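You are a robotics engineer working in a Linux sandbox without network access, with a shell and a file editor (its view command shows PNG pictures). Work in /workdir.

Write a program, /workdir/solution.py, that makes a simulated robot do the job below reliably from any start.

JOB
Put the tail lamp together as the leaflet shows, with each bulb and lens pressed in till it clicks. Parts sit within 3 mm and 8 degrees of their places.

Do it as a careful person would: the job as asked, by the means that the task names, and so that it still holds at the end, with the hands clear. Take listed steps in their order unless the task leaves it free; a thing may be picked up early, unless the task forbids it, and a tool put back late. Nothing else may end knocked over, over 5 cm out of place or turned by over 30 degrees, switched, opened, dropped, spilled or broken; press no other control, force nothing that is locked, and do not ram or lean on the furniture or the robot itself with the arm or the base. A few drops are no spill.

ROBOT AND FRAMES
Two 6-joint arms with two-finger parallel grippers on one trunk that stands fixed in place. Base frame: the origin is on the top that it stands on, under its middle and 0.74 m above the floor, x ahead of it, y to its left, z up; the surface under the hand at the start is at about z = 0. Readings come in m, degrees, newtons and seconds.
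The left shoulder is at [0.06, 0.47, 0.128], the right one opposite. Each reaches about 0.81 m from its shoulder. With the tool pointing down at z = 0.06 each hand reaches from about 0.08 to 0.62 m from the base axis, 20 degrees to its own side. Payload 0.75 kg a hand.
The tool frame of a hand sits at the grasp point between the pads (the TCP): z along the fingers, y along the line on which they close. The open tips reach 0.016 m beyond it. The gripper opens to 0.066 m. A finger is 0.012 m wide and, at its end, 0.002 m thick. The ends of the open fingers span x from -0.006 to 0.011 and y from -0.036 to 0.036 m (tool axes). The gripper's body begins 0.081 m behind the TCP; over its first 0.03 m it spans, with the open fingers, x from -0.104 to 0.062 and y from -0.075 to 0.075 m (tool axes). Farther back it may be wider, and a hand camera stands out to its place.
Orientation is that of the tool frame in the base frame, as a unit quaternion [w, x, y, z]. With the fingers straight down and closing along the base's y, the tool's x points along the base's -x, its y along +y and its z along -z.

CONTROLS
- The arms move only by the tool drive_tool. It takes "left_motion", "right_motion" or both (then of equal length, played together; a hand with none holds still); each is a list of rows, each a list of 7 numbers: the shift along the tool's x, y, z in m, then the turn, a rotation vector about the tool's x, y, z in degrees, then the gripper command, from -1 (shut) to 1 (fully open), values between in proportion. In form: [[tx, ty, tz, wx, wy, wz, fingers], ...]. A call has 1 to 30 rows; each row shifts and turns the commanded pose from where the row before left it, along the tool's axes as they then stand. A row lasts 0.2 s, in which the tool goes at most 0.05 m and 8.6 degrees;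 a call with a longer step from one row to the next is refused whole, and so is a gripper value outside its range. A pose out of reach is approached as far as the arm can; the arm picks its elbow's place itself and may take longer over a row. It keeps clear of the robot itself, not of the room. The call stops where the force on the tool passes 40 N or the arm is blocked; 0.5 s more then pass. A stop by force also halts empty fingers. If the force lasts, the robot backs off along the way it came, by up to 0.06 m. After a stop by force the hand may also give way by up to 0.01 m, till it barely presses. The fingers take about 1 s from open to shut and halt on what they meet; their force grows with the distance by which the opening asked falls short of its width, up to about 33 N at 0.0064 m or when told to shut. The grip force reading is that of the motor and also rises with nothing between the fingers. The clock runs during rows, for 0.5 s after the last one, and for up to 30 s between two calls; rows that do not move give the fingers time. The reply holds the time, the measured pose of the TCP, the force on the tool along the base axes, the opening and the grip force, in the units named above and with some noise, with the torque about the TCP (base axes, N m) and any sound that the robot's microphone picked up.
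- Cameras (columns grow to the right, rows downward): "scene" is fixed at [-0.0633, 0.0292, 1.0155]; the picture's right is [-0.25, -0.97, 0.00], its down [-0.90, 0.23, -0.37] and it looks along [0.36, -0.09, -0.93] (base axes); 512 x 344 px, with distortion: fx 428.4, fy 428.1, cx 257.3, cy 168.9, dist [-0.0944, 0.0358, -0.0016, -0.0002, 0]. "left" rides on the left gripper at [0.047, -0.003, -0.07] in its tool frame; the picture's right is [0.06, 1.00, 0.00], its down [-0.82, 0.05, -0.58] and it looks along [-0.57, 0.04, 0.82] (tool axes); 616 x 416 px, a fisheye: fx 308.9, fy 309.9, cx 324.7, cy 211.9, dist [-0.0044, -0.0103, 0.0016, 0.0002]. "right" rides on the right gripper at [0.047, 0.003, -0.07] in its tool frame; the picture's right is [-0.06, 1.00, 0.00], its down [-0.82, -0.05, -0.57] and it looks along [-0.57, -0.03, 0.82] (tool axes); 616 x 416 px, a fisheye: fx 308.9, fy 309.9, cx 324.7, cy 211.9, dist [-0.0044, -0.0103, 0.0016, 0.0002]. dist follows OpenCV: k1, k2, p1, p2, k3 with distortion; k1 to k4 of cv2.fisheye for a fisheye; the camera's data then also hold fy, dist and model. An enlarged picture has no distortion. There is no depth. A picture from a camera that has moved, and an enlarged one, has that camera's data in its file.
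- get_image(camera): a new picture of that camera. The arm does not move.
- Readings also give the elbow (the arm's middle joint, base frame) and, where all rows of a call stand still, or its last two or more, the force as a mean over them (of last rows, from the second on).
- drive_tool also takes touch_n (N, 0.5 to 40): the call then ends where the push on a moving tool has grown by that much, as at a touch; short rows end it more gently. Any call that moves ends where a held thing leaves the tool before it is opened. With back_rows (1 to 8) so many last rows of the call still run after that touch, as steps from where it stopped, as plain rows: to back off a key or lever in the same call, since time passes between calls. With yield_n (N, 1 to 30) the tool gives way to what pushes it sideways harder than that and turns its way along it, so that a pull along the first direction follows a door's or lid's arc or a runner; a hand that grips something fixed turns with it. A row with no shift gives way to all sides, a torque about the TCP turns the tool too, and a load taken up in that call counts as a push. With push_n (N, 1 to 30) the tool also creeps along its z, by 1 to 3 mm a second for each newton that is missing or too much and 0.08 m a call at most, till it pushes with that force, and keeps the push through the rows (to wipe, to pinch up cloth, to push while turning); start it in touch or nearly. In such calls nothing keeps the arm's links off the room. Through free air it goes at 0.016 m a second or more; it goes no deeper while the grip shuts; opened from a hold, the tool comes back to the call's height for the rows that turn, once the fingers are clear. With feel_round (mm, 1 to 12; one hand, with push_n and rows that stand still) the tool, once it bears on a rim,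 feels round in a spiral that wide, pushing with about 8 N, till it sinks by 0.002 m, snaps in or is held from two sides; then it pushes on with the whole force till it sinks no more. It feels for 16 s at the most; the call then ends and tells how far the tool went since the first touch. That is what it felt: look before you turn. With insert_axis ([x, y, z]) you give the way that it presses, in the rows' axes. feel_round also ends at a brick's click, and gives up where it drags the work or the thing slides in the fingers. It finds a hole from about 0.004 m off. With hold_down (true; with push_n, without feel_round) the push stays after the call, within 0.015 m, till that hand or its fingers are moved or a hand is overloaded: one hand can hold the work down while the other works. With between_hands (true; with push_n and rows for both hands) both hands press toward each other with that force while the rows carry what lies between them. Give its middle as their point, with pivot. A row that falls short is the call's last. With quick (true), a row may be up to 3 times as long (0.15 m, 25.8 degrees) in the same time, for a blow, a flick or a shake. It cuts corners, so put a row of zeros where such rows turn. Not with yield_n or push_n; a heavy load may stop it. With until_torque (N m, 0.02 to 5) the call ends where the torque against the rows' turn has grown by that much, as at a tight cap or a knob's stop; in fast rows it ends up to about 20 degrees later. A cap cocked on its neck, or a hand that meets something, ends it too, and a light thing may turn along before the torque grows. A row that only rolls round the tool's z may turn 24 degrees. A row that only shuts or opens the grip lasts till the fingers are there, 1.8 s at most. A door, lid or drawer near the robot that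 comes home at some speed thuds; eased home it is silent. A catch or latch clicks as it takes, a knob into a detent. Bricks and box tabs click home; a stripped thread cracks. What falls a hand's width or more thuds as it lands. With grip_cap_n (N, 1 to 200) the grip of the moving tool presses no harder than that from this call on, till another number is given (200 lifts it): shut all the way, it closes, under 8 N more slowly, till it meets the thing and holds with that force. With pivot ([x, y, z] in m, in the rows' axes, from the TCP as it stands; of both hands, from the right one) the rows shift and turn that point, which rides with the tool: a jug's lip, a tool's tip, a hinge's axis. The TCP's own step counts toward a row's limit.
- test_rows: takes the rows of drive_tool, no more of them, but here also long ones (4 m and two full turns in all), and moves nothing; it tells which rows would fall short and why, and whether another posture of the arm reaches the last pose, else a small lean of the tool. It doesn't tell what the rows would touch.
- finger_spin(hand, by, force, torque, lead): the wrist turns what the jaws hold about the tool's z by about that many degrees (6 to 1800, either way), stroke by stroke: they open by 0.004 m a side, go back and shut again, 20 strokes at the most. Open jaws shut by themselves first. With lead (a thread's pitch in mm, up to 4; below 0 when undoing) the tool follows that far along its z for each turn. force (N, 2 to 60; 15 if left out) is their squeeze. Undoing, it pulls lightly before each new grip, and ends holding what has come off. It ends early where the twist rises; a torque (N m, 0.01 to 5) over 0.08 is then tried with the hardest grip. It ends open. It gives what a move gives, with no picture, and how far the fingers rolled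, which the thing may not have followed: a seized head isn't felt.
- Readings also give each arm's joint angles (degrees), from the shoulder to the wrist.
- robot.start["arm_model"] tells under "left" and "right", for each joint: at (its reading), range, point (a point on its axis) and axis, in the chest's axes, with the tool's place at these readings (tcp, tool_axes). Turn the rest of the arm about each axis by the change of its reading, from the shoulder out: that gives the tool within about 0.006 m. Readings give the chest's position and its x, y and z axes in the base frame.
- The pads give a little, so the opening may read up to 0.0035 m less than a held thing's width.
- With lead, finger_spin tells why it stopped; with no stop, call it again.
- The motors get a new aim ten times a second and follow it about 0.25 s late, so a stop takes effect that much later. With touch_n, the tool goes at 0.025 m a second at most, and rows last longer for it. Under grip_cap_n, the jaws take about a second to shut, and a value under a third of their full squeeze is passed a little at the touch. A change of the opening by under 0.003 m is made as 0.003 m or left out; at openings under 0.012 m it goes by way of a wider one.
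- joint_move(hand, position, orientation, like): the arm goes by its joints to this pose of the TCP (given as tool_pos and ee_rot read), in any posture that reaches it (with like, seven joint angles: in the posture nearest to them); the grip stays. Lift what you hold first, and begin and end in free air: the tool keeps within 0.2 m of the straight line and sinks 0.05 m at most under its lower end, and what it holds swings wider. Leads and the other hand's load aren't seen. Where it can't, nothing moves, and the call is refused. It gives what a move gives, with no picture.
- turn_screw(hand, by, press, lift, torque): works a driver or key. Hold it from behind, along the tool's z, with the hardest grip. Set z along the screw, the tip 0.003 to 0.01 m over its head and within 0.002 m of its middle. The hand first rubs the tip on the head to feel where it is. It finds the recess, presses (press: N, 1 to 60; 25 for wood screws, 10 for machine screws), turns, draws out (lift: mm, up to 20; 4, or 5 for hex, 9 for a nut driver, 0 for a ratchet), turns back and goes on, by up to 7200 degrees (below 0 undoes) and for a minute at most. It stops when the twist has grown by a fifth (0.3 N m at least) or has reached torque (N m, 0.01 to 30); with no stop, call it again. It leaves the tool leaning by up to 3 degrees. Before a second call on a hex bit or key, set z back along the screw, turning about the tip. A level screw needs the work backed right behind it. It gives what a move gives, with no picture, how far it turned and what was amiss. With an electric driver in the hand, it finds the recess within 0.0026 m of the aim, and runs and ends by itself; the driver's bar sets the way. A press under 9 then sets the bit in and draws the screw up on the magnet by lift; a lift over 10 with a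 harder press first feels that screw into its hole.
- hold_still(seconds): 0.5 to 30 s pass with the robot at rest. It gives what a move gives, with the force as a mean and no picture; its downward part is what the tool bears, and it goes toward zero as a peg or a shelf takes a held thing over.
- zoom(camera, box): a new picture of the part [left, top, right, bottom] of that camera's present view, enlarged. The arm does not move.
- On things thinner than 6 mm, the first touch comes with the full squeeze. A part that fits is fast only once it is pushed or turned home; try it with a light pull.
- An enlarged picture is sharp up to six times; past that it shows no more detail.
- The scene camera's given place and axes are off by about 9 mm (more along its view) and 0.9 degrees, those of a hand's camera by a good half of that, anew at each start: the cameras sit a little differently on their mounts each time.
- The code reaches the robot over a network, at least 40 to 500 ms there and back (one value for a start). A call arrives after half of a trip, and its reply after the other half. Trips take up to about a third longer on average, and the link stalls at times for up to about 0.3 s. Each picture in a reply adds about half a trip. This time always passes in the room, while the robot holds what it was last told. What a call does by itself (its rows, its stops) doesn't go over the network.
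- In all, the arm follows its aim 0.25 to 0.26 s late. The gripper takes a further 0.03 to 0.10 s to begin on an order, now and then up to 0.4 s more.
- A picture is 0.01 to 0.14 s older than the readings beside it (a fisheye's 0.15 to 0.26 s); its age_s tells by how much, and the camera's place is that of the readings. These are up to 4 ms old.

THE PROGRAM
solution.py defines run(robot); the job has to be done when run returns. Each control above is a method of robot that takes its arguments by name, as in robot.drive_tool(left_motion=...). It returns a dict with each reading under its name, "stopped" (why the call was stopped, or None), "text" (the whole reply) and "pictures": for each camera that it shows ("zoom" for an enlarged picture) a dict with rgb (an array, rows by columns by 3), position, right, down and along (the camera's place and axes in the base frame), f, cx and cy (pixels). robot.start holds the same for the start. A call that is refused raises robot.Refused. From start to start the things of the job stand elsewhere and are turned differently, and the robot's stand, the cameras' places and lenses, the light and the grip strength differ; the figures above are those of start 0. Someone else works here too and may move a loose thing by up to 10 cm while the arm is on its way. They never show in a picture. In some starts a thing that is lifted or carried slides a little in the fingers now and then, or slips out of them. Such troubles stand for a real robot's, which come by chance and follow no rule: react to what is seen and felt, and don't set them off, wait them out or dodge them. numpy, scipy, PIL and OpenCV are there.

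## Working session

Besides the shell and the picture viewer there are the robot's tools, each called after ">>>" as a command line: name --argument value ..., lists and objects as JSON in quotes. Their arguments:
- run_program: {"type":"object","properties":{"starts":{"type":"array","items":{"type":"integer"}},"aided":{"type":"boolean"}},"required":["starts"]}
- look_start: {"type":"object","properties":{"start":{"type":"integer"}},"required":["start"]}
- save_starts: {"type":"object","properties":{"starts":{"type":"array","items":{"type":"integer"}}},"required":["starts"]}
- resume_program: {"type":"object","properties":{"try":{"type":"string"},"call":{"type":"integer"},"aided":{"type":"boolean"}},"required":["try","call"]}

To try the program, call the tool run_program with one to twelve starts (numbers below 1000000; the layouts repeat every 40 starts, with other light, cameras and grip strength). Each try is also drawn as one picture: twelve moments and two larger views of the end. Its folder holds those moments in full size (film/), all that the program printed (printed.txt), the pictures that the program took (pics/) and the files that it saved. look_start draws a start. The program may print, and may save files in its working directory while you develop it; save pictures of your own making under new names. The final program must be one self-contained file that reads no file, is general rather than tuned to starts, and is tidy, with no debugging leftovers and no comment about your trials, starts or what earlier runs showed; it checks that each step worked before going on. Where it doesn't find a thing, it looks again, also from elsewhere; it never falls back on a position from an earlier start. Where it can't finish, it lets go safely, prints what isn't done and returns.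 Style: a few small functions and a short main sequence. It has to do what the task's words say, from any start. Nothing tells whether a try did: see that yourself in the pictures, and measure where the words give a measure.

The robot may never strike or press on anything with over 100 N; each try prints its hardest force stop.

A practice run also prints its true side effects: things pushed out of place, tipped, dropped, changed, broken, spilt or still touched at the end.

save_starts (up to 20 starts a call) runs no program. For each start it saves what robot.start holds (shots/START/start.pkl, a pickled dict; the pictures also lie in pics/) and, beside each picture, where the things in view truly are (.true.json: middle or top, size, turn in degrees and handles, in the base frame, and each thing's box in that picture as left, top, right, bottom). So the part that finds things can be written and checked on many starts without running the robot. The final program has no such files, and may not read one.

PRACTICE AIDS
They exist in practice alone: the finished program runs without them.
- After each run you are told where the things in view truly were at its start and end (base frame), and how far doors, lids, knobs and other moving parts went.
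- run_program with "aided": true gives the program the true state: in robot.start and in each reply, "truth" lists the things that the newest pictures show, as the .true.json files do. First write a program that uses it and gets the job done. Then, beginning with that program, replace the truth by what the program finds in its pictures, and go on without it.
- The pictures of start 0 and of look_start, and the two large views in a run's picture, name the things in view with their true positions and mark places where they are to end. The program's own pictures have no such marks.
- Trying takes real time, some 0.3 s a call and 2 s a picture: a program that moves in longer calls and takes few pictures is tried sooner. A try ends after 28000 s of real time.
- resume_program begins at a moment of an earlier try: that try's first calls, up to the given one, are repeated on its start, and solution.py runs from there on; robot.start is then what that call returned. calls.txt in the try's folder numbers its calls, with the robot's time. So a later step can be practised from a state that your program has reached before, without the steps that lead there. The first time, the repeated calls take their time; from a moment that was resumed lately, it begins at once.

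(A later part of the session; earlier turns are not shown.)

```bash
cd /workdir && cat src/g_plan.py src/c_shapes.py
```

```text
# ---------------------------------------------------------------- choosing grasps

PAD, BACK = 2.1, 50                                          # the fingertips' middle along the tool's x; the run-up to a grasp
Grip = namedtuple('Grip', 'holds costs width gap')           # tool poses on a part, the width they pinch, the opening before
Carry = namedtuple('Carry', 'cost arm hold grip goal is_seat')


def clears_table(tools, gap):
    return (tools[..., 2, :3] @ hand_shape(gap).corners.T).min(-1) + tools[..., 2, 3] > 1


def pinches(pose, across, width, gap, bites, cost=0, side=0, yaw=0, slide=0):
    """Holds that close along the y of across, at any lean, and that tilt, turn and slide off it by up to so much."""
    steps, up = np.linspace(-1, 1, 7), (pose @ across)[2]
    leans = 5 * (round(heading(up[[2, 0]]) / 5) + np.arange(-13, 14))
    askew = np.unique([(side * u, yaw * v, slide * w) for u, v, w in product(steps, steps, steps[::3])
                       if u * u + v * v <= 1], axis=0)
    side, yaw, slide, lean, flip, bite = np.array([(*a, *b) for a in askew for b in product(leans, (0, 180), bites)]).T
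    holds = (across @ shift(slide) @ turn('x', side) @ turn('z', yaw) @ turn('y', lean) @ turn('z', flip)
             @ DOWN @ shift(-PAD, 0, bite - TIP))
    costs = cost + np.hypot(side, yaw) / 2 + abs(slide) / 8 + 8 * (1 - bite / bites[0])
    keep = np.union1d(np.flatnonzero(clears_table(pose @ holds, gap)), [0])
    return Grip(holds[keep], costs[keep], width, gap)


def grips(part, pose):
    """The ways to hold a part that lies so: first the plain one, then makeshifts that only serve to shift it."""
    width, bites = part.width, part.bites
    if part.is_bulb:
        up, length = turn('z', heading(pose[2])) @ turn('y', 90), round(2 * part.shape.middle[2])
        yield pinches(pose, shift(z=part.grip) @ up, width, width + 12, bites, side=21)
        yield pinches(pose, shift(z=part.grip - 3) @ up, width, width + 6, bites, 6, side=33, yaw=18, slide=5.5)
        yield pinches(pose, shift(z=length / 2) @ up @ turn('z', 90), length, length + 10, bites, 10, side=9, yaw=12)
        return
    across = shift(z=part.grip) @ turn('z', 90)
    yield pinches(pose, across, width, min(WIDEST, width + 14), bites)
    if part.shape is INDICATOR_LENS:
        yield pinches(pose, shift(z=part.grip), width - 2, WIDEST, bites, 2, side=18, yaw=18)
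    yield pinches(pose, across, width, WIDEST, bites, 2, side=15, yaw=18, slide=part.shape.corners[:, 1].max() - 18)
    if part.shape is not REFLECTOR:
        yield pinches(pose, shift(*part.shape.middle) @ turn('x', 90), 2 * part.shape.middle[2] - 5, WIDEST, bites, 10)
    elif pose[2, 2] > 0:
        yield from (pinches(pose, shift(0, y, 24.5), 2, 14, (2,), 10, yaw=9, slide=8) for y in (-47, 47))


def strain(arm, tools, gap):
    """How awkward it is to come to, and to lift from, each of these tool poses; infinite where that cannot be done."""
    q = arm.ik(np.stack([tools @ shift(z=-BACK), tools, shift(z=BACK + SLIDE + 6) @ tools]))
    spare = np.minimum(q - arm.zero - LOW, HIGH - q + arm.zero).min(0)
    cost = 10 * (np.maximum(0, 1 - spare / (4, 10, 25, 20, 30, 25)) ** 2).sum(-1) + 20 * (1 + tools[..., 2, 2]) + arm.dread(q[1])
    return np.where((spare > 0.6).all(-1) & (np.ptp(q, axis=0) < 60).all(-1) & clears_table(tools, gap), cost, np.inf)


def crowding(bench, arm, part, tool, gap):
    """What it costs that other things lie near the hand on its way to and from a tool pose; loose ones get a wide berth.

    The robot itself keeps the hand off its trunk, and it goes by the read angles.
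    """
    tools = np.array([tool @ shift(z=-BACK), tool @ shift(z=-BACK / 3), tool, shift(z=BACK / 2) @ tool])
    postures = arm.ik(tools)
    room = clearance([body for q in postures for body in arm.bodies(q, gap)], [*ROOM, *bench.bodies(part.name)], 6)
    room = clearance([(HAND_BODY, arm.fk(q - arm.zero)) for q in postures], ROOM[:1], room)
    berth = clearance([(HAND_BODY, tool) for tool in tools], bench.bodies(part.name, 'housing', 'rack', *bench.fitted), 12)
    return (12 - berth) ** 2 / 2 + (6 - room if room > 0.9 else 150 - 40 * room if room > -2 else np.inf)


def with_tightness(bench, part, grip):
    """The grip with each hold made dearer by how little room its open fingers have beside other things."""
    points = Shape(fingers(grip.gap), 4).points
    points = bench.pose(part) @ grip.holds @ np.insert(points[abs(points[:, 2] - 2) < 12], 3, 1, 1).T
    room = np.full(len(points), 5.0)
    for shape, pose in bench.bodies(part.name):
        if clearance([(part.shape, bench.pose(part))], [(shape, pose)]) < 30:
            local = apply(inv(pose), np.hstack(points)[:3].T)
            room = np.minimum(room, shape.distance(local).reshape(len(room), -1).min(1))
    return grip._replace(costs=grip.costs + 2 * (5 - room) ** 2)


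def effort(bench, part, poses, grip):
    """The cost, for each arm, of each hold on the part in these poses; only the 300 likeliest are tried."""
    tools = poses[..., None, :, :] @ grip.holds
    rough = np.array([strain(arm, tools, grip.gap) for arm in bench.arms])
    costs = np.full(rough.shape, np.inf)
    for index in zip(*np.unravel_index(np.argsort(rough + grip.costs, None)[:min(300, np.isfinite(rough).sum())], rough.shape)):
        costs[index] = rough[index] + crowding(bench, bench.arms[index[0]], part, tools[index[1:]], grip.gap)
    return costs


def least(costs):
    return np.unravel_index(costs.argmin(), costs.shape)


def best_holds(grip, costs, count):
    best = np.argsort(costs.min(0))[:min(count, max(1, np.isfinite(costs).any(0).sum()))]
    return grip._replace(holds=grip.holds[best], costs=grip.costs[best]), costs[:, best]


def free_spots(bench, part):
    """Places on the table with room for a part, the nearest to the housing first."""
    disc = Shape([('free', block(part.shape.radius, part.shape.radius, 0, 20, 0.6 * part.shape.radius))], 8)
    spots = [shift(x, y) for x in range(110, 480, 35) for y in range(-385, 386, 35)]
    spots = [spot for spot in spots if clearance([(disc, spot)], bench.bodies(part.name)) > 22]
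    return np.array(sorted(spots, key=lambda spot: norm((spot - bench.housing)[:2, 3] * (1, 0.5)))[:50])


def lay_downs(part, pose):
    """The poses in which a part that lay so may be put down, each with its cost. One that is upside down first goes on its end."""
    if part.is_bulb:
        return [(part.resting(90 - heading(pose[2]) + change), abs(change) / 5) for change in (0, -20, 20, -40, 40)]
    end = 75 if part.shape is REFLECTOR else 90
    return [(part.resting(), 0)] + [(part.lying(turn('x', tilt)), 300) for tilt in (-end, end) if pose[2, 2] < 0.8]


def relays(bench, part, pose, grip, costs):
    """Carries from a pose to a free spot, each with the cost of getting the part from there to its seat added."""
    spots, seats, best = free_spots(bench, part), bench.seats(part, part.release), np.inf
    for lie, extra in lay_downs(part, pose):
        poses = (spots[:, None] @ turn('z', range(0, 360, 24)) @ lie).reshape(-1, 4, 4)
        goals = shift(z=0.5 + min(extra, 8) / 2) @ poses
        onward = next(grips(part, lie))
        onward, onward_costs = best_holds(onward, onward.costs + effort(bench, part, seats, onward).min(1), 30)
        detour = extra + sum(norm((poses - end)[:, None, :2, 3], axis=2) for end in (pose, seats[0])) / 150
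        there = costs[:, None] + detour + np.array([strain(arm, goals[:, None] @ grip.holds, grip.gap) for arm in bench.arms])
        away = onward_costs[:, None] + np.array([strain(arm, poses[:, None] @ onward.holds, onward.gap) for arm in bench.arms])
        hopeless = 200 + norm((poses - seats[0])[:, :2, 3], axis=1)
        at_best = there.min((0, 2)) + np.minimum(away.min((0, 2)), hopeless)
        for n in np.argsort(at_best)[:150]:
            if at_best[n] >= best:
                break
            (a, g), (b, h) = least(there[:, n]), least(away[:, n])
            rest = min(hopeless[n], away[b, n, h] + crowding(bench, bench.arms[b], part, poses[n] @ onward.holds[h], onward.gap))
            cost = there[a, n, g] + crowding(bench, bench.arms[a], part, goals[n] @ grip.holds[g], grip.gap) + rest
            best = min(best, cost)
            yield Carry(cost, bench.arms[a], grip.holds[g], grip, goals[n], False)


def rolling(bench, part):
    """A carry that only rolls a bulb toward the hand: the flat of the shut fingers lies on it, as far beyond it as they reach."""
    pose = bench.pose(part)
    side, yaw, lean, bite = np.array(list(product((-90, 90), range(-20, 21, 10), range(50, 73), range(-2, 13)))).T
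    across = turn('z', heading(pose[:, 2]) + side + yaw)
    tools = (shift(*apply(pose, (0, 0, part.grip - 3))) @ across @ turn('y', lean) @ turn('z', 180) @ DOWN
             @ shift(-7.3 - bite / 5 - part.width / 2, 0, bite - TIP))
    grip = Grip(inv(pose) @ tools, 3 * (12 - bite) + abs(yaw) / 5, 0, 0)
    costs = grip.costs + effort(bench, part, pose, grip)
    hand, n = least(costs)
    return Carry(costs.min(), bench.arms[hand], grip.holds[n], grip, shift(*across[n, :3, 0] * (bite[n] + 5)) @ pose, False)


def plan(bench, part, patience):
    """The best carry for a part: straight to its seat if that costs less than patience, else maybe to a free spot."""
    pose, seats = bench.pose(part), bench.seats(part, part.release)
    ways = (with_tightness(bench, part, grip) for grip in grips(part, pose))
    grip = next(ways)
    costs = grip.costs + effort(bench, part, pose, grip)
    direct = costs[:, None] + effort(bench, part, seats, grip._replace(costs=costs.min(0)))
    hand, way, hold = least(direct)
    tumbled = not part.is_bulb and pose[2, 2] < 0.8
    carries = [Carry(np.inf if tumbled else direct.min(), bench.arms[hand], grip.holds[hold], grip, seats[way], True)]
    if carries[0].cost > patience:
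        makeshifts = [(other, other.costs + effort(bench, part, pose, other)) for other in (ways if costs.min() > 12 else ())]
        grip, costs = min([(grip, costs), *makeshifts], key=lambda pair: pair[1].min())
        carries += relays(bench, part, pose, *best_holds(grip, costs, 200 if tumbled else 60))
    carry = min(carries, key=lambda c: c.cost)
    if np.isinf(carry.cost) and part.is_bulb:
        carry = rolling(bench, part)
    if np.isinf(carry.cost):
        raise Trouble('found no way to take hold of the ' + part.name)
    return carry


# ---------------------------------------------------------------- the things

def ring(half_x, half_y, z, cut=0, x=0, y=0):
    """The corners of a level rectangle, cut off by so much."""
    return [(x + i * a, y + j * b, z) for i in (-1, 1) for j in (-1, 1)
            for a, b in ((half_x - cut, half_y), (half_x, half_y - cut))]


def block(half_x, half_y, low, high, cut=0, x=0, y=0):
    return ring(half_x, half_y, low, cut, x, y) + ring(half_x, half_y, high, cut, x, y)


def capped(material, corners):
    """A solid whose top counts as another material, so that the edges round the top belong to the outline."""
    top = max(z for _, _, z in corners)
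    return [(material, corners), (material + ' top', [(x, y, z + d) for x, y, z in corners if z == top for d in (-0.02, 0.02)])]


def housing_shape():
    solids = [('wood', block(49.9, 140, 0.8, 10)), ('wall', block(32, 119.1, 15.6, 19.3)), ('floor', block(26, 113.1, 19, 20.85))]
    for s in (-1, 1):
        section = (30.9, 19), (30.9, 32.4), (28, 32.4), (26, 26.4), (26, 19)
        solids += capped('wall', [(s * x, y, z) for x, z in section for y in (-118, 118)])
        for section in (((118, 19), (118, 32.4), (115.1, 32.4), (113.1, 26.4), (113.1, 19)),
                        ((63.05, 19), (63.05, 26.4), (61.05, 32.4), (56.05, 32.4), (54.05, 26.4), (54.05, 19))):
            solids += capped('wall', [(x, s * y, z) for y, z in section for x in (-30, 30)])
        solids += capped('socket', block(5.05, 8.5, 20.85, 31.4, y=s * SIDE_SOCKET))
    return Shape(solids + capped('socket', block(5.5, 11, 20.85, 31.4)), 4)


def bulb_shape(glass, profile, base, half_thick, half_wide, *wires):
    """A bulb that stands on the tip of its wedge; the profile gives the glass's radius by height."""
    around = np.radians(np.arange(0, 360, 20))
    return Shape([(glass, [(r * np.cos(a), r * np.sin(a), z) for z, r in profile for a in around]),
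                  (base, ring(half_thick - 0.5, half_wide - 0.7, 0) + block(half_thick, half_wide, 1.6, 12.5)),
                  *[('wire', corners) for corners in wires]], 1.2)


def lens_shape(colour, half_y, height):
    return Shape([(colour, block(25.7, half_y - 3.3, 0, 8, 4)),
                  (colour, ring(29, half_y, 7, 5.5) + ring(27.7, half_y - 1.3, height - 1.7, 3.4)
                   + ring(26.7, half_y - 2.3, height, 2.9))])


def fingers(gap):
    """Each finger tapers to its tip, and its inner face leans inward."""
    return [('finger', [(x, s * (gap / 2 + y), TIP) for x in (-2.9, 7.1) for y in (0, 1.7)]
             + [(x, s * (gap / 2 + y), -62) for x in (-31.2, 22.3) for y in (8, 37)]) for s in (-1, 1)]


@cache
def hand_shape(gap):
    return Shape(fingers(gap) + BODY, 10)


SIDE_SOCKET, TIP, WIDEST = 88.05, 16, 66
HOUSING, HOUSING_BASE = housing_shape(), Shape([('wall', block(32, 119.1, 0, 20))], 20)
RACK = Shape([('wood', block(27.5, 80, 0, 8))]
             + [('rack', block(9, half, 8, 21, y=y)) for y, half in ((-50, 11), (0, 14), (50, 11))], 4)
LEAFLET = Shape([('paper', ring(1, 210, 0, x=-95) + ring(1, 210, 265, x=38)),
                 ('stand', ring(94, 208, 0, x=2) + ring(1, 208, 262, x=40))], 10)
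REFLECTOR = Shape([*capped('chrome', ring(11, 17, 0) + block(21.6, 48.1, 19.2, 25.99, 5)),
                   ('hollow', ring(9.5, 15.5, 2) + block(19.5, 46, 21, 26.02, 4)), ('hollow', block(6, 11.8, -0.02, 2.02))], 2.5)
STOP_BULB = bulb_shape('glass', ((12.1, 8.15), (24.1, 13.1), (34, 13), (41, 10.35), (45.8, 3.5)), 'wedge', 2.55, 7.9,
                       block(0.33, 0.33, 13, 33.2, y=-3.8), block(0.33, 0.33, 13, 33.2, y=3.8), block(0.25, 3.8, 32.9, 33.4))
AMBER_BULB = bulb_shape('amber', ((12, 4.75), (19.6, 7.6), (31.1, 7.45), (34.9, 6.05), (37.7, 2.3)), 'amber', 1.35, 4.75)
AMBER_WEDGE = Shape([('face', block(1.35, 4.75, 0, 12)), ('side', block(1.34, 4.76, 0, 12))]
                    + [('wire', block(1.36, 0.25, 0, 12, y=y)) for y in (-2.37, 2.37)])
STOP_LENS, INDICATOR_LENS = lens_shape('red', 57, 45.7), lens_shape('amber', 28, 39)

BODY = [('arm', corners) for corners in (block(46, 79, -115, -77, x=8), block(39, 30, -139, -84, x=-69),
                                         block(22, 24, -115, -80, x=46), block(6, 8, -82, -64, x=47), block(39, 39, -225, -111))]
HAND_BODY = Shape(BODY, 10)
FOREARM = Shape([('arm', block(30, 45, -25, 300))], 25)
SHOULDER_TOP = Shape([('arm', block(50, 60, 250, 310, x=30))], 60)
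WALL = Shape([('room', block(200, 900, 0, 900, x=200))], 900)
TRUNK = Shape([('arm', block(30, 30, 0, 900, 17)), ('arm', block(50, 50, 0, 60, 29))]
              + [('arm', corners) for y in (-470, 470)
                 for corners in (block(106, 106, 0, 25, 62, 60, y), block(90, 90, 0, 175, 53, 60, y))], 900)
TABLE = Shape([('table', block(900, 900, -200, 0)), ('room', block(900, 200, 0, 900, y=-812))], 900)
ROOM = [(TRUNK, np.eye(4)), (TABLE, np.eye(4))]


class Part(namedtuple('Part', 'name shape tint period width grip bites squeeze y hover entry release seat')):
    """A part: its colour, after how many degrees of yaw it looks the same, how it is held, and where it goes.

    It is held across its width at the height grip, with the fingertips one of bites beyond. Its foot clears all in
    the housing at the height hover, enters its place at entry, may be let go at release, and is home at seat.
    """

    @property
    def is_bulb(self):
        return 'bulb' in self.name

    @property
    def is_lens(self):
        return 'lens' in self.name

    def lying(self, tilt):
        """Its pose on the table, tilted so, with its middle over the origin."""
        pose = tilt @ shift(*-self.shape.middle)
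        return shift(z=-apply(pose, self.shape.corners)[:, 2].min()) @ pose

    def resting(self, roll=0):
        return self.lying(turn('x', 90 * self.is_bulb) @ turn('z', roll))

    def tumbles(self):
        """The other poses in which a fall may leave it: on any side, on the table or the housing, or aslant over an edge."""
        sides = [] if self.is_bulb else [turn('y', 61)] if self.shape is REFLECTOR else [turn('y', 90), turn('x', 90)]
        flat = [self.lying(side) for side in sides + [DOWN] * bool(sides)]
        aslant = [self.lying(turn(axis, 25) @ self.resting()) for axis in 'xy'[:2 - self.is_bulb]]
        on_housing = [shift(z=self.seat)] + [shift(z=26) @ pose for pose in flat or [self.resting()]]
        return flat + on_housing + [shift(z=z) @ pose for pose in aslant for z in (4, 24)]


GREY, AMBER, RED = (0, 0), (0.24, 0.23), (0.48, 0)
PARTS = [Part('reflector', REFLECTOR, GREY, 180, 43, 22, (12, 9, 6, 2), 20, 0, 50, 31.4, 25, 20.85),
         Part('stop bulb', STOP_BULB, GREY, 360, 26, 32, (9, 7, 4), 20, 0, 58, 31.4, 25, 20.2),
         Part('left amber bulb', AMBER_BULB, AMBER, 360, 15, 25.5, (5.5, 4.2, 3), 20, SIDE_SOCKET, 52, 31.4, 23.5, 20.2),
         Part('right amber bulb', AMBER_BULB, AMBER, 360, 15, 25.5, (5.5, 4.2, 3), 20, -SIDE_SOCKET, 52, 31.4, 23.5, 20.2),
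         Part('stop lens', STOP_LENS, RED, 180, 57, 25, (8, 4), 30, 0, 80, 47, 27.3, 26.2),
         Part('left indicator lens', INDICATOR_LENS, AMBER, 90, 57, 22, (8, 4), 30, SIDE_SOCKET, 82, 32.4, 27.3, 26.2),
         Part('right indicator lens', INDICATOR_LENS, AMBER, 90, 57, 22, (8, 4), 30, -SIDE_SOCKET, 82, 32.4, 27.3, 26.2)]
```

```bash
cd /workdir && cat src/h_work.py; cat final.py
```

```text
# ---------------------------------------------------------------- handling the parts

Load = namedtuple('Load', 'part pose source')                # what a hand holds, its pose on the tool, and the carry back


def holds_on(arm):
    return -5 < arm.gap - arm.load.source.grip.width < 6


def check_hold(arm):
    if not holds_on(arm):
        raise Trouble('the fingers do not hold the ' + arm.load.part.name)


def let_go(bench, arm):
    """Opens the fingers and draws them back; on a bulb they open only a little, lest they wedge in the reflector."""
    part, grip = arm.load.part, arm.load.source.grip
    bench.put(part, bench.pose(part))
    arm.grip(grip.width + 4.5 if part.is_bulb else grip.gap)
    arm.load = None
    arm.glide(arm.tool @ shift(z=-BACK))


def approach(bench, part, carry, views):
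    """Comes near a part and looks at it once more from close by; gives the pose of the tool that holds it."""
    arm, before = carry.arm, bench.pose(part)
    bench.park(bench.other(arm))
    bench.travel(arm, arm.ik(before @ carry.hold @ shift(z=-BACK)))
    arm.grip(carry.grip.gap)
    view = bench.look(arm, bench.middle(part), part.shape.radius + 20)
    slack = np.array([3, 3, 1.5, 4, 4, 3] if part.is_bulb else [3, 3, 1, 0.5, 0.5, 2])
    alone, moved = (best_fit([view], part.shape, guesses, slack, bench.bodies(part.name))
                    for guesses in ([before], shift((9, -9, 0, 0), (0, 0, 9, -9)) @ before))
    alone = unless_beaten(alone, moved, 0.15)
    found = fit([view, *views], part.shape, alone.pose, slack, bench.bodies(part.name), (3, 1.5, 0.7), play=1.5)
    log('pregrasp', part.name, alone.quality, found.quality, untwist(inv(before) @ found.pose), views=[view], pose=found.pose)
    if alone.quality < 0.67:
        raise Trouble(f'the {part.name} is not where it was')
    bench.put(part, found.pose)
    return shift(*apply(found.pose, (0, 0, part.grip)) - apply(before, (0, 0, part.grip))) @ before @ carry.hold


def roll(bench, part, carry, views):
    """Rolls a bulb under the fingers, which go twice as far as it does."""
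    arm, way = carry.arm, (carry.goal - bench.pose(part))[:3, 3]
    tool = approach(bench, part, carry, views)
    arm.settle(shift(z=6) @ tool, 1.5, -30 * tool[:3, 2])
    arm.glide(tool, 2, 1)
    log('rolling', way, untwist(inv(tool) @ arm.tool), arm.read)
    arm.glide(shift(*2 * way) @ tool, 2, 1)
    log('rolled', way, untwist(inv(shift(*2 * way) @ tool) @ arm.tool), arm.read)
    arm.glide(shift(z=BACK) @ arm.tool)


def take(bench, part, carry, views):
    """Grasps a part and lifts it."""
    arm, tool = carry.arm, approach(bench, part, carry, views)
    back = -tool[:3, 2]
    bench.handled.add(part.name)
    arm.settle(shift(*back * 35) @ tool, 1.5, back * 8)
    arm.settle(tool, 1, back * 35, 3)
    arm.grip(0, grip_cap_n=part.squeeze)
    hold = inv(bench.pose(part)) @ arm.tool
    arm.load = Load(part, shift(y=hold[:3, 1] @ (hold - carry.hold)[:3, 3]) @ inv(hold), carry._replace(goal=bench.pose(part)))
    log('gripped', part.name, arm.gap, arm.reply[arm.name + '_finger_force'], untwist(inv(tool) @ arm.tool))
    if not holds_on(arm):
        let_go(bench, arm)
        raise Trouble('the fingers missed the ' + part.name)
    arm.glide(shift(z=BACK) @ arm.tool)
    check_hold(arm)


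def set_down(bench, carry):
    """Lays the held part down gently, however it may have slid in the fingers."""
    arm, tool, corners = carry.arm, carry.goal @ carry.hold, carry.arm.load.part.shape.corners
    tool = shift(z=max(0, apply(carry.goal, corners)[:, 2].min() - apply(tool @ arm.load.pose, corners)[:, 2].min())) @ tool
    bench.park(bench.other(arm))
    bench.travel(arm, arm.ik(shift(z=BACK) @ tool))
    arm.lower(tool, 28)
    let_go(bench, arm)


def watch(bench, arm, goal):
    """Brings the other hand's camera to see the held part go to its goal, over a corner; gives the arms that see it."""
    part, tool = arm.load.part, goal @ inv(arm.load.pose)
    point = apply(goal, (0, 0, part.entry + 4 - part.release))
    own = unit(point - (arm.tool @ arm.mount)[:3, 3])
    later = [body for pose in (tool, tool @ shift(z=-BACK)) for body in arm.bodies(arm.ik(pose), WIDEST)]

    def cost(way, _):
        squareness = abs(np.cos(np.radians(2 * heading(way @ goal[:3, :3]))))
        return abs(angle(way, (0, 0, -1)) - 55) + abs(angle(way, own) - 90) / 2 + 30 * squareness ** 2

    with suppress(Trouble):
        bench.vantage(bench.other(arm), point, 120 + part.shape.radius, cost, 8 if part.is_bulb else part.shape.radius, later)
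        return [arm, bench.other(arm)]
    return [arm]


def wedge_roll(view, pose):
    """How far an amber bulb is turned about its axis from this pose, by how its wedge's faces and wires lie across a view."""
    across = np.arange(-75, 76) / 10
    strip = apply(pose @ turn('z', heading(apply(inv(pose), view.eye))), grid(0, across, np.arange(3.5, 7.6, 0.25)))
    profile = view.tones(view.project(strip), 0.7)[0].mean(1)[12:-12]

    def misfit(roll):
        seen = cast([(AMBER_WEDGE, pose @ turn('z', roll))], view.eye, unit(strip.mean(1) - view.eye))[1]
        zones = [seen == name for name in ('face', 'side', 'wire')] + [(seen == 'table') & (across * s > 0) for s in (-1, 1)]
        shifted = sliding_window_view(gaussian_filter1d(np.float32(zones), 3).T, len(profile), 0).swapaxes(1, 2)
        return norm(shifted @ np.linalg.pinv(shifted) @ profile - profile, axis=(1, 2)).min() * (1 + (roll / 60) ** 2)

    return min(np.arange(-39, 40, 1.5), key=misfit)


def measure(bench, arm, lookers):
    """Finds anew how the part sits in the hand, as the cameras of these arms see it against the housing.

    It may well have slid, and a bulb may have rolled; that it has tilted is believed only if that looks clearly better.
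    A lens hides the housing from the hand that holds it.
    """
    part = arm.load.part
    check_hold(arm)
    views = [bench.look(looker, apply(bench.pose(part), (0, 0, 5)), part.shape.radius + 50) for looker in lookers]
    trued = [(looker is not arm or not part.is_lens) and true_up(bench, looker, view) for looker, view in zip(lookers, views)]
    pose, slack = bench.pose(part), (1, 1, 2, 2, 2, 4) if part.shape is STOP_BULB else (1, 1, 2, 0.05, 0.05, 0.05)

    def part_near(guesses, slack, reaches=(4, 2.5, 1.2, 0.6), axes=None):
        return best_fit(views if trued[0] or not trued[-1] else views[::-1], part.shape, guesses, np.array(slack),
                        bench.bodies(part.name), reaches, axes=axes, play=0.3 if all(trued) and pose[2, 3] < 62 else 0.9)

    found = part_near(shift(z=range(5, -21, -5)) @ pose, slack)
    if part.shape is STOP_BULB:
        found = unless_beaten(found, part_near(found.pose @ turn('z', (-35, -22, -11, 11, 22, 35)), slack, (2.5, 1.2, 0.6)), 0.03)
    pinch = shift(*apply(arm.tool, (PAD, 0, TIP - 3))) @ turn('z', heading(arm.tool[:, 1]) - 90)
    tilted = part_near([pose, *pinch @ turn('y', (-10, 0, 10)) @ inv(pinch) @ found.pose],
                       (3, 1, 3, 3, 8, 4), (6, 4, 2.5, 1.2, 0.6), pinch)
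    log('knocked', found.quality, tilted.quality)
    pose, quality = unless_beaten(found, tilted, 0.08)
    if part.shape is AMBER_BULB and pose[2, 3] > part.entry and len(views) > 1:
        pose = pose @ turn('z', wedge_roll(views[1], pose))
    log('measured', part.name, quality, untwist(inv(bench.pose(part)) @ pose), untwist(inv(bench.housing) @ pose), views=views, pose=pose)
    if quality < 0.55:
        raise Trouble(f'could not see how the {part.name} sits in the hand')
    arm.load = arm.load._replace(pose=inv(arm.tool) @ pose)
    return pose


def line_up(bench, arm, goal, height, lookers, tolerance):
    """Brings the held part to a height over its goal, correcting by what the cameras see."""
    part = arm.load.part
    above = shift(z=height - part.release) @ goal
    for _ in range(4):
        path = arm.ik(np.array([above, goal]) @ inv(arm.load.pose))
        if not all(arm.reaches(q) and clearance(arm.bodies(q), bench.obstacles(arm)) > -3 for q in path):
            raise Trouble(f'the {part.name} sits too far askew in the hand')
        arm.settle(above @ inv(arm.load.pose), 0.7 * tolerance)
        miss = untwist(inv(above) @ measure(bench, arm, lookers))
        if norm(miss[:2]) < tolerance and norm(miss[3:]) < (5 if part.is_bulb else 2):
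            return


def is_in(bench, part, pose, height):
    """Whether a part in this pose is in its place, with no corner of its foot higher than this."""
    miss = untwist(inv(bench.home(part) @ shift(z=part.grip / 2)) @ pose @ shift(z=part.grip / 2))
    foot = apply(pose, part.shape.corners[part.shape.corners[:, 2] == 0])
    return foot[:, 2].max() < height and norm(miss[:2]) < 3.5 and norm(miss[3:6 - part.is_bulb]) < (12 if part.is_bulb else 5)


def insert(bench, part, carry):
    """Lowers the held part into its place, and lets go only when it is seen to be in.

    It pushes only once the part has entered, for in free air a push bends the arm aside.
    """
    arm = carry.arm
    bench.travel(arm, arm.ik(shift(z=part.hover + SLIDE - part.release) @ carry.goal @ carry.hold))
    check_hold(arm)
    lookers = watch(bench, arm, carry.goal)
    measure(bench, arm, lookers)
    line_up(bench, arm, carry.goal, part.hover, lookers, 2)
    for goal in carry.goal @ turn('z', np.array([0, 3, -3]) * part.is_bulb):
        line_up(bench, arm, goal, part.entry + 4, lookers, 0.9)
        bench.link.snaps = 0
        for depth, push in ((part.release - part.entry + 3, 0), (1, 2)):
            arm.glide(shift(z=-depth) @ goal @ inv(arm.load.pose), 3, push)
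        log('lowered', arm.reply[arm.name + '_force'], (bench.pose(part) - carry.goal)[:3, 3])
        went_down = bench.pose(part)[2, 3] < part.release + 4
        if is_in(bench, part, measure(bench, arm, lookers), part.release + 3.5) and went_down or bench.link.snaps:
            return let_go(bench, arm)
        arm.glide(shift(z=part.entry + 4 - bench.pose(part)[2, 3]) @ arm.tool)
    raise Trouble(f'the {part.name} did not go in')


def check_place(bench, part, arm):
    bench.put(part, bench.home(part))
    view = bench.look(arm, bench.middle(part), part.shape.radius + 50)
    true_up(bench, arm, view)
    found = best_fit([view], part.shape, [bench.pose(part)], np.array([1, 1, 2, 2, 2, 2]), bench.bodies(part.name))
    log('in place', part.name, found.quality, untwist(inv(bench.pose(part)) @ found.pose), views=[view], pose=found.pose)
    if found.quality < (0.77 if part.shape is REFLECTOR else 0.55) or not is_in(bench, part, found.pose, part.seat + 4.5):
        raise Trouble(f'the {part.name} is not in its place')


def press(bench, part):
    """Presses on top of a part with the fingertips, harder and harder, till it snaps in. The reflector only lies in its place."""
    gap, top = 7 if part.is_bulb else 30, shift(z=part.shape.corners[:, 2].max() - part.is_bulb)
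    yaw, lean = np.array(list(product(range(0, 360, 15), (0, -4, 4, -8, 8)))).T
    holds = top @ turn('z', yaw) @ turn('y', lean) @ DOWN @ shift(-PAD, 0, -TIP)
    seat = bench.seats(part, part.seat + 1)[0]
    hand, way = least(abs(lean) + effort(bench, part, seat, Grip(holds, abs(lean), 0, gap)))
    arm, tool = bench.arms[hand], seat @ holds[way]
    bench.park(bench.other(arm))
    bench.travel(arm, arm.ik(shift(z=25) @ tool))
    check_place(bench, part, arm)
    if part.shape is REFLECTOR or bench.link.snaps:
        return
    arm.grip(gap, grip_cap_n=200)
    arm.settle(shift(z=5) @ tool)
    with suppress(Trouble):
        for push in range(4, 37, 4):
            arm.glide(shift(z=-3) @ tool, 3, push)
            log('press', push, arm.reply[arm.name + '_force'], untwist(inv(tool) @ arm.tool)[:3], bench.link.snaps)
            if bench.link.snaps:
                break
    arm.opening = 45
    arm.glide(shift(z=30) @ tool)
    if not bench.link.snaps:
        raise Trouble(f'the {part.name} did not snap in')


def free_hands(bench):
    """Raises and opens both hands; what one still holds is first laid on a free spot."""
    for arm in sorted(bench.arms, key=lambda arm: bool(arm.load)):
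        if arm.load and arm.gap < 1.5 and not holds_on(arm):
            bench.put(arm.load.part, shift(z=15 - bench.middle(arm.load.part)[2]) @ bench.pose(arm.load.part))
            arm.load = None
        if arm.tool[2, 3] < 110:
            arm.glide(shift(z=40) @ arm.tool)
        if arm.load:
            part, _, source = arm.load
            grip = source.grip._replace(holds=source.hold[None], costs=np.zeros(1))
            costs = np.array([[0 if each is arm else np.inf] for each in bench.arms])
            set_down(bench, min([source._replace(cost=1000), *relays(bench, part, source.goal, grip, costs)], key=lambda c: c.cost))
        if arm.opening < WIDEST:
            arm.grip(WIDEST)


def advance(bench, part, attempt):
    """Brings a part to its place and presses it in, or else lays it on a free spot from which that is easier."""
    free_hands(bench)
    views = find(bench, part)
    if not is_in(bench, part, bench.pose(part), part.seat + 4.5) or attempt % 3 == 2 and not bench.link.snaps:
        carry = plan(bench, part, 30 + 15 * attempt)
        log('plan', part.name, carry.arm.name, carry.is_seat, carry.cost, carry.grip.width, round(angle((bench.pose(part) @ carry.hold)[:3, 2], (0, 0, -1))), round(angle((carry.goal @ carry.hold)[:3, 2], (0, 0, -1))), carry.goal[:3, 3])
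        if not carry.grip.width:
            return roll(bench, part, carry, views)
        take(bench, part, carry, views)
        if not carry.is_seat:
            return set_down(bench, carry)
        insert(bench, part, carry)
    press(bench, part)
    bench.link.snaps = 0
    bench.fitted.add(part.name)


def install(bench, part):
    """Fits a part; after a mishap, begins anew, in other postures if it can."""
    for arm in bench.arms:
        arm.mishaps.clear()
    for attempt in range(12):
        try:
            advance(bench, part, attempt)
        except Trouble as trouble:
            log('TROUBLE', part.name, trouble)
            for arm in bench.arms:
                arm.mishaps.append(arm.read)
        if part.name in bench.fitted:
            return
    raise Trouble(f'could not put the {part.name} in')


def retire(bench):
    """Leaves both hands empty and clear of the work."""
    free_hands(bench)
    for arm in bench.arms:
        bench.park(arm)


def run(robot):
    robot = Spy(robot)
    bench = Bench(robot)
    try:
        for step in (unfold, find_fixtures, find_parts):
            persist(step, bench)
        for part in PARTS:
            install(bench, part)
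    except Trouble as trouble:
        print(f'Not done: {", ".join(part.name for part in PARTS if part.name not in bench.fitted)} ({trouble}).')
    with suppress(Trouble):
        persist(retire, bench)
import glob,re,ast
s=''.join(open(f).read() for f in sorted(glob.glob('/workdir/src/[a-y]_*.py')))
s=''.join(l for l in s.splitlines(True) if not re.match(r'\s*(log\(|robot = Spy)',l))
s=s.replace('except Trouble as trouble:\n            for arm','except Trouble:\n            for arm')
ast.parse(s); assert 'log(' not in s and 'Spy' not in s
open('/workdir/solution.py','w').write(s.rstrip()+'\n')
print(len(s.splitlines()),'lines; longest',max(map(len,s.splitlines())))
```

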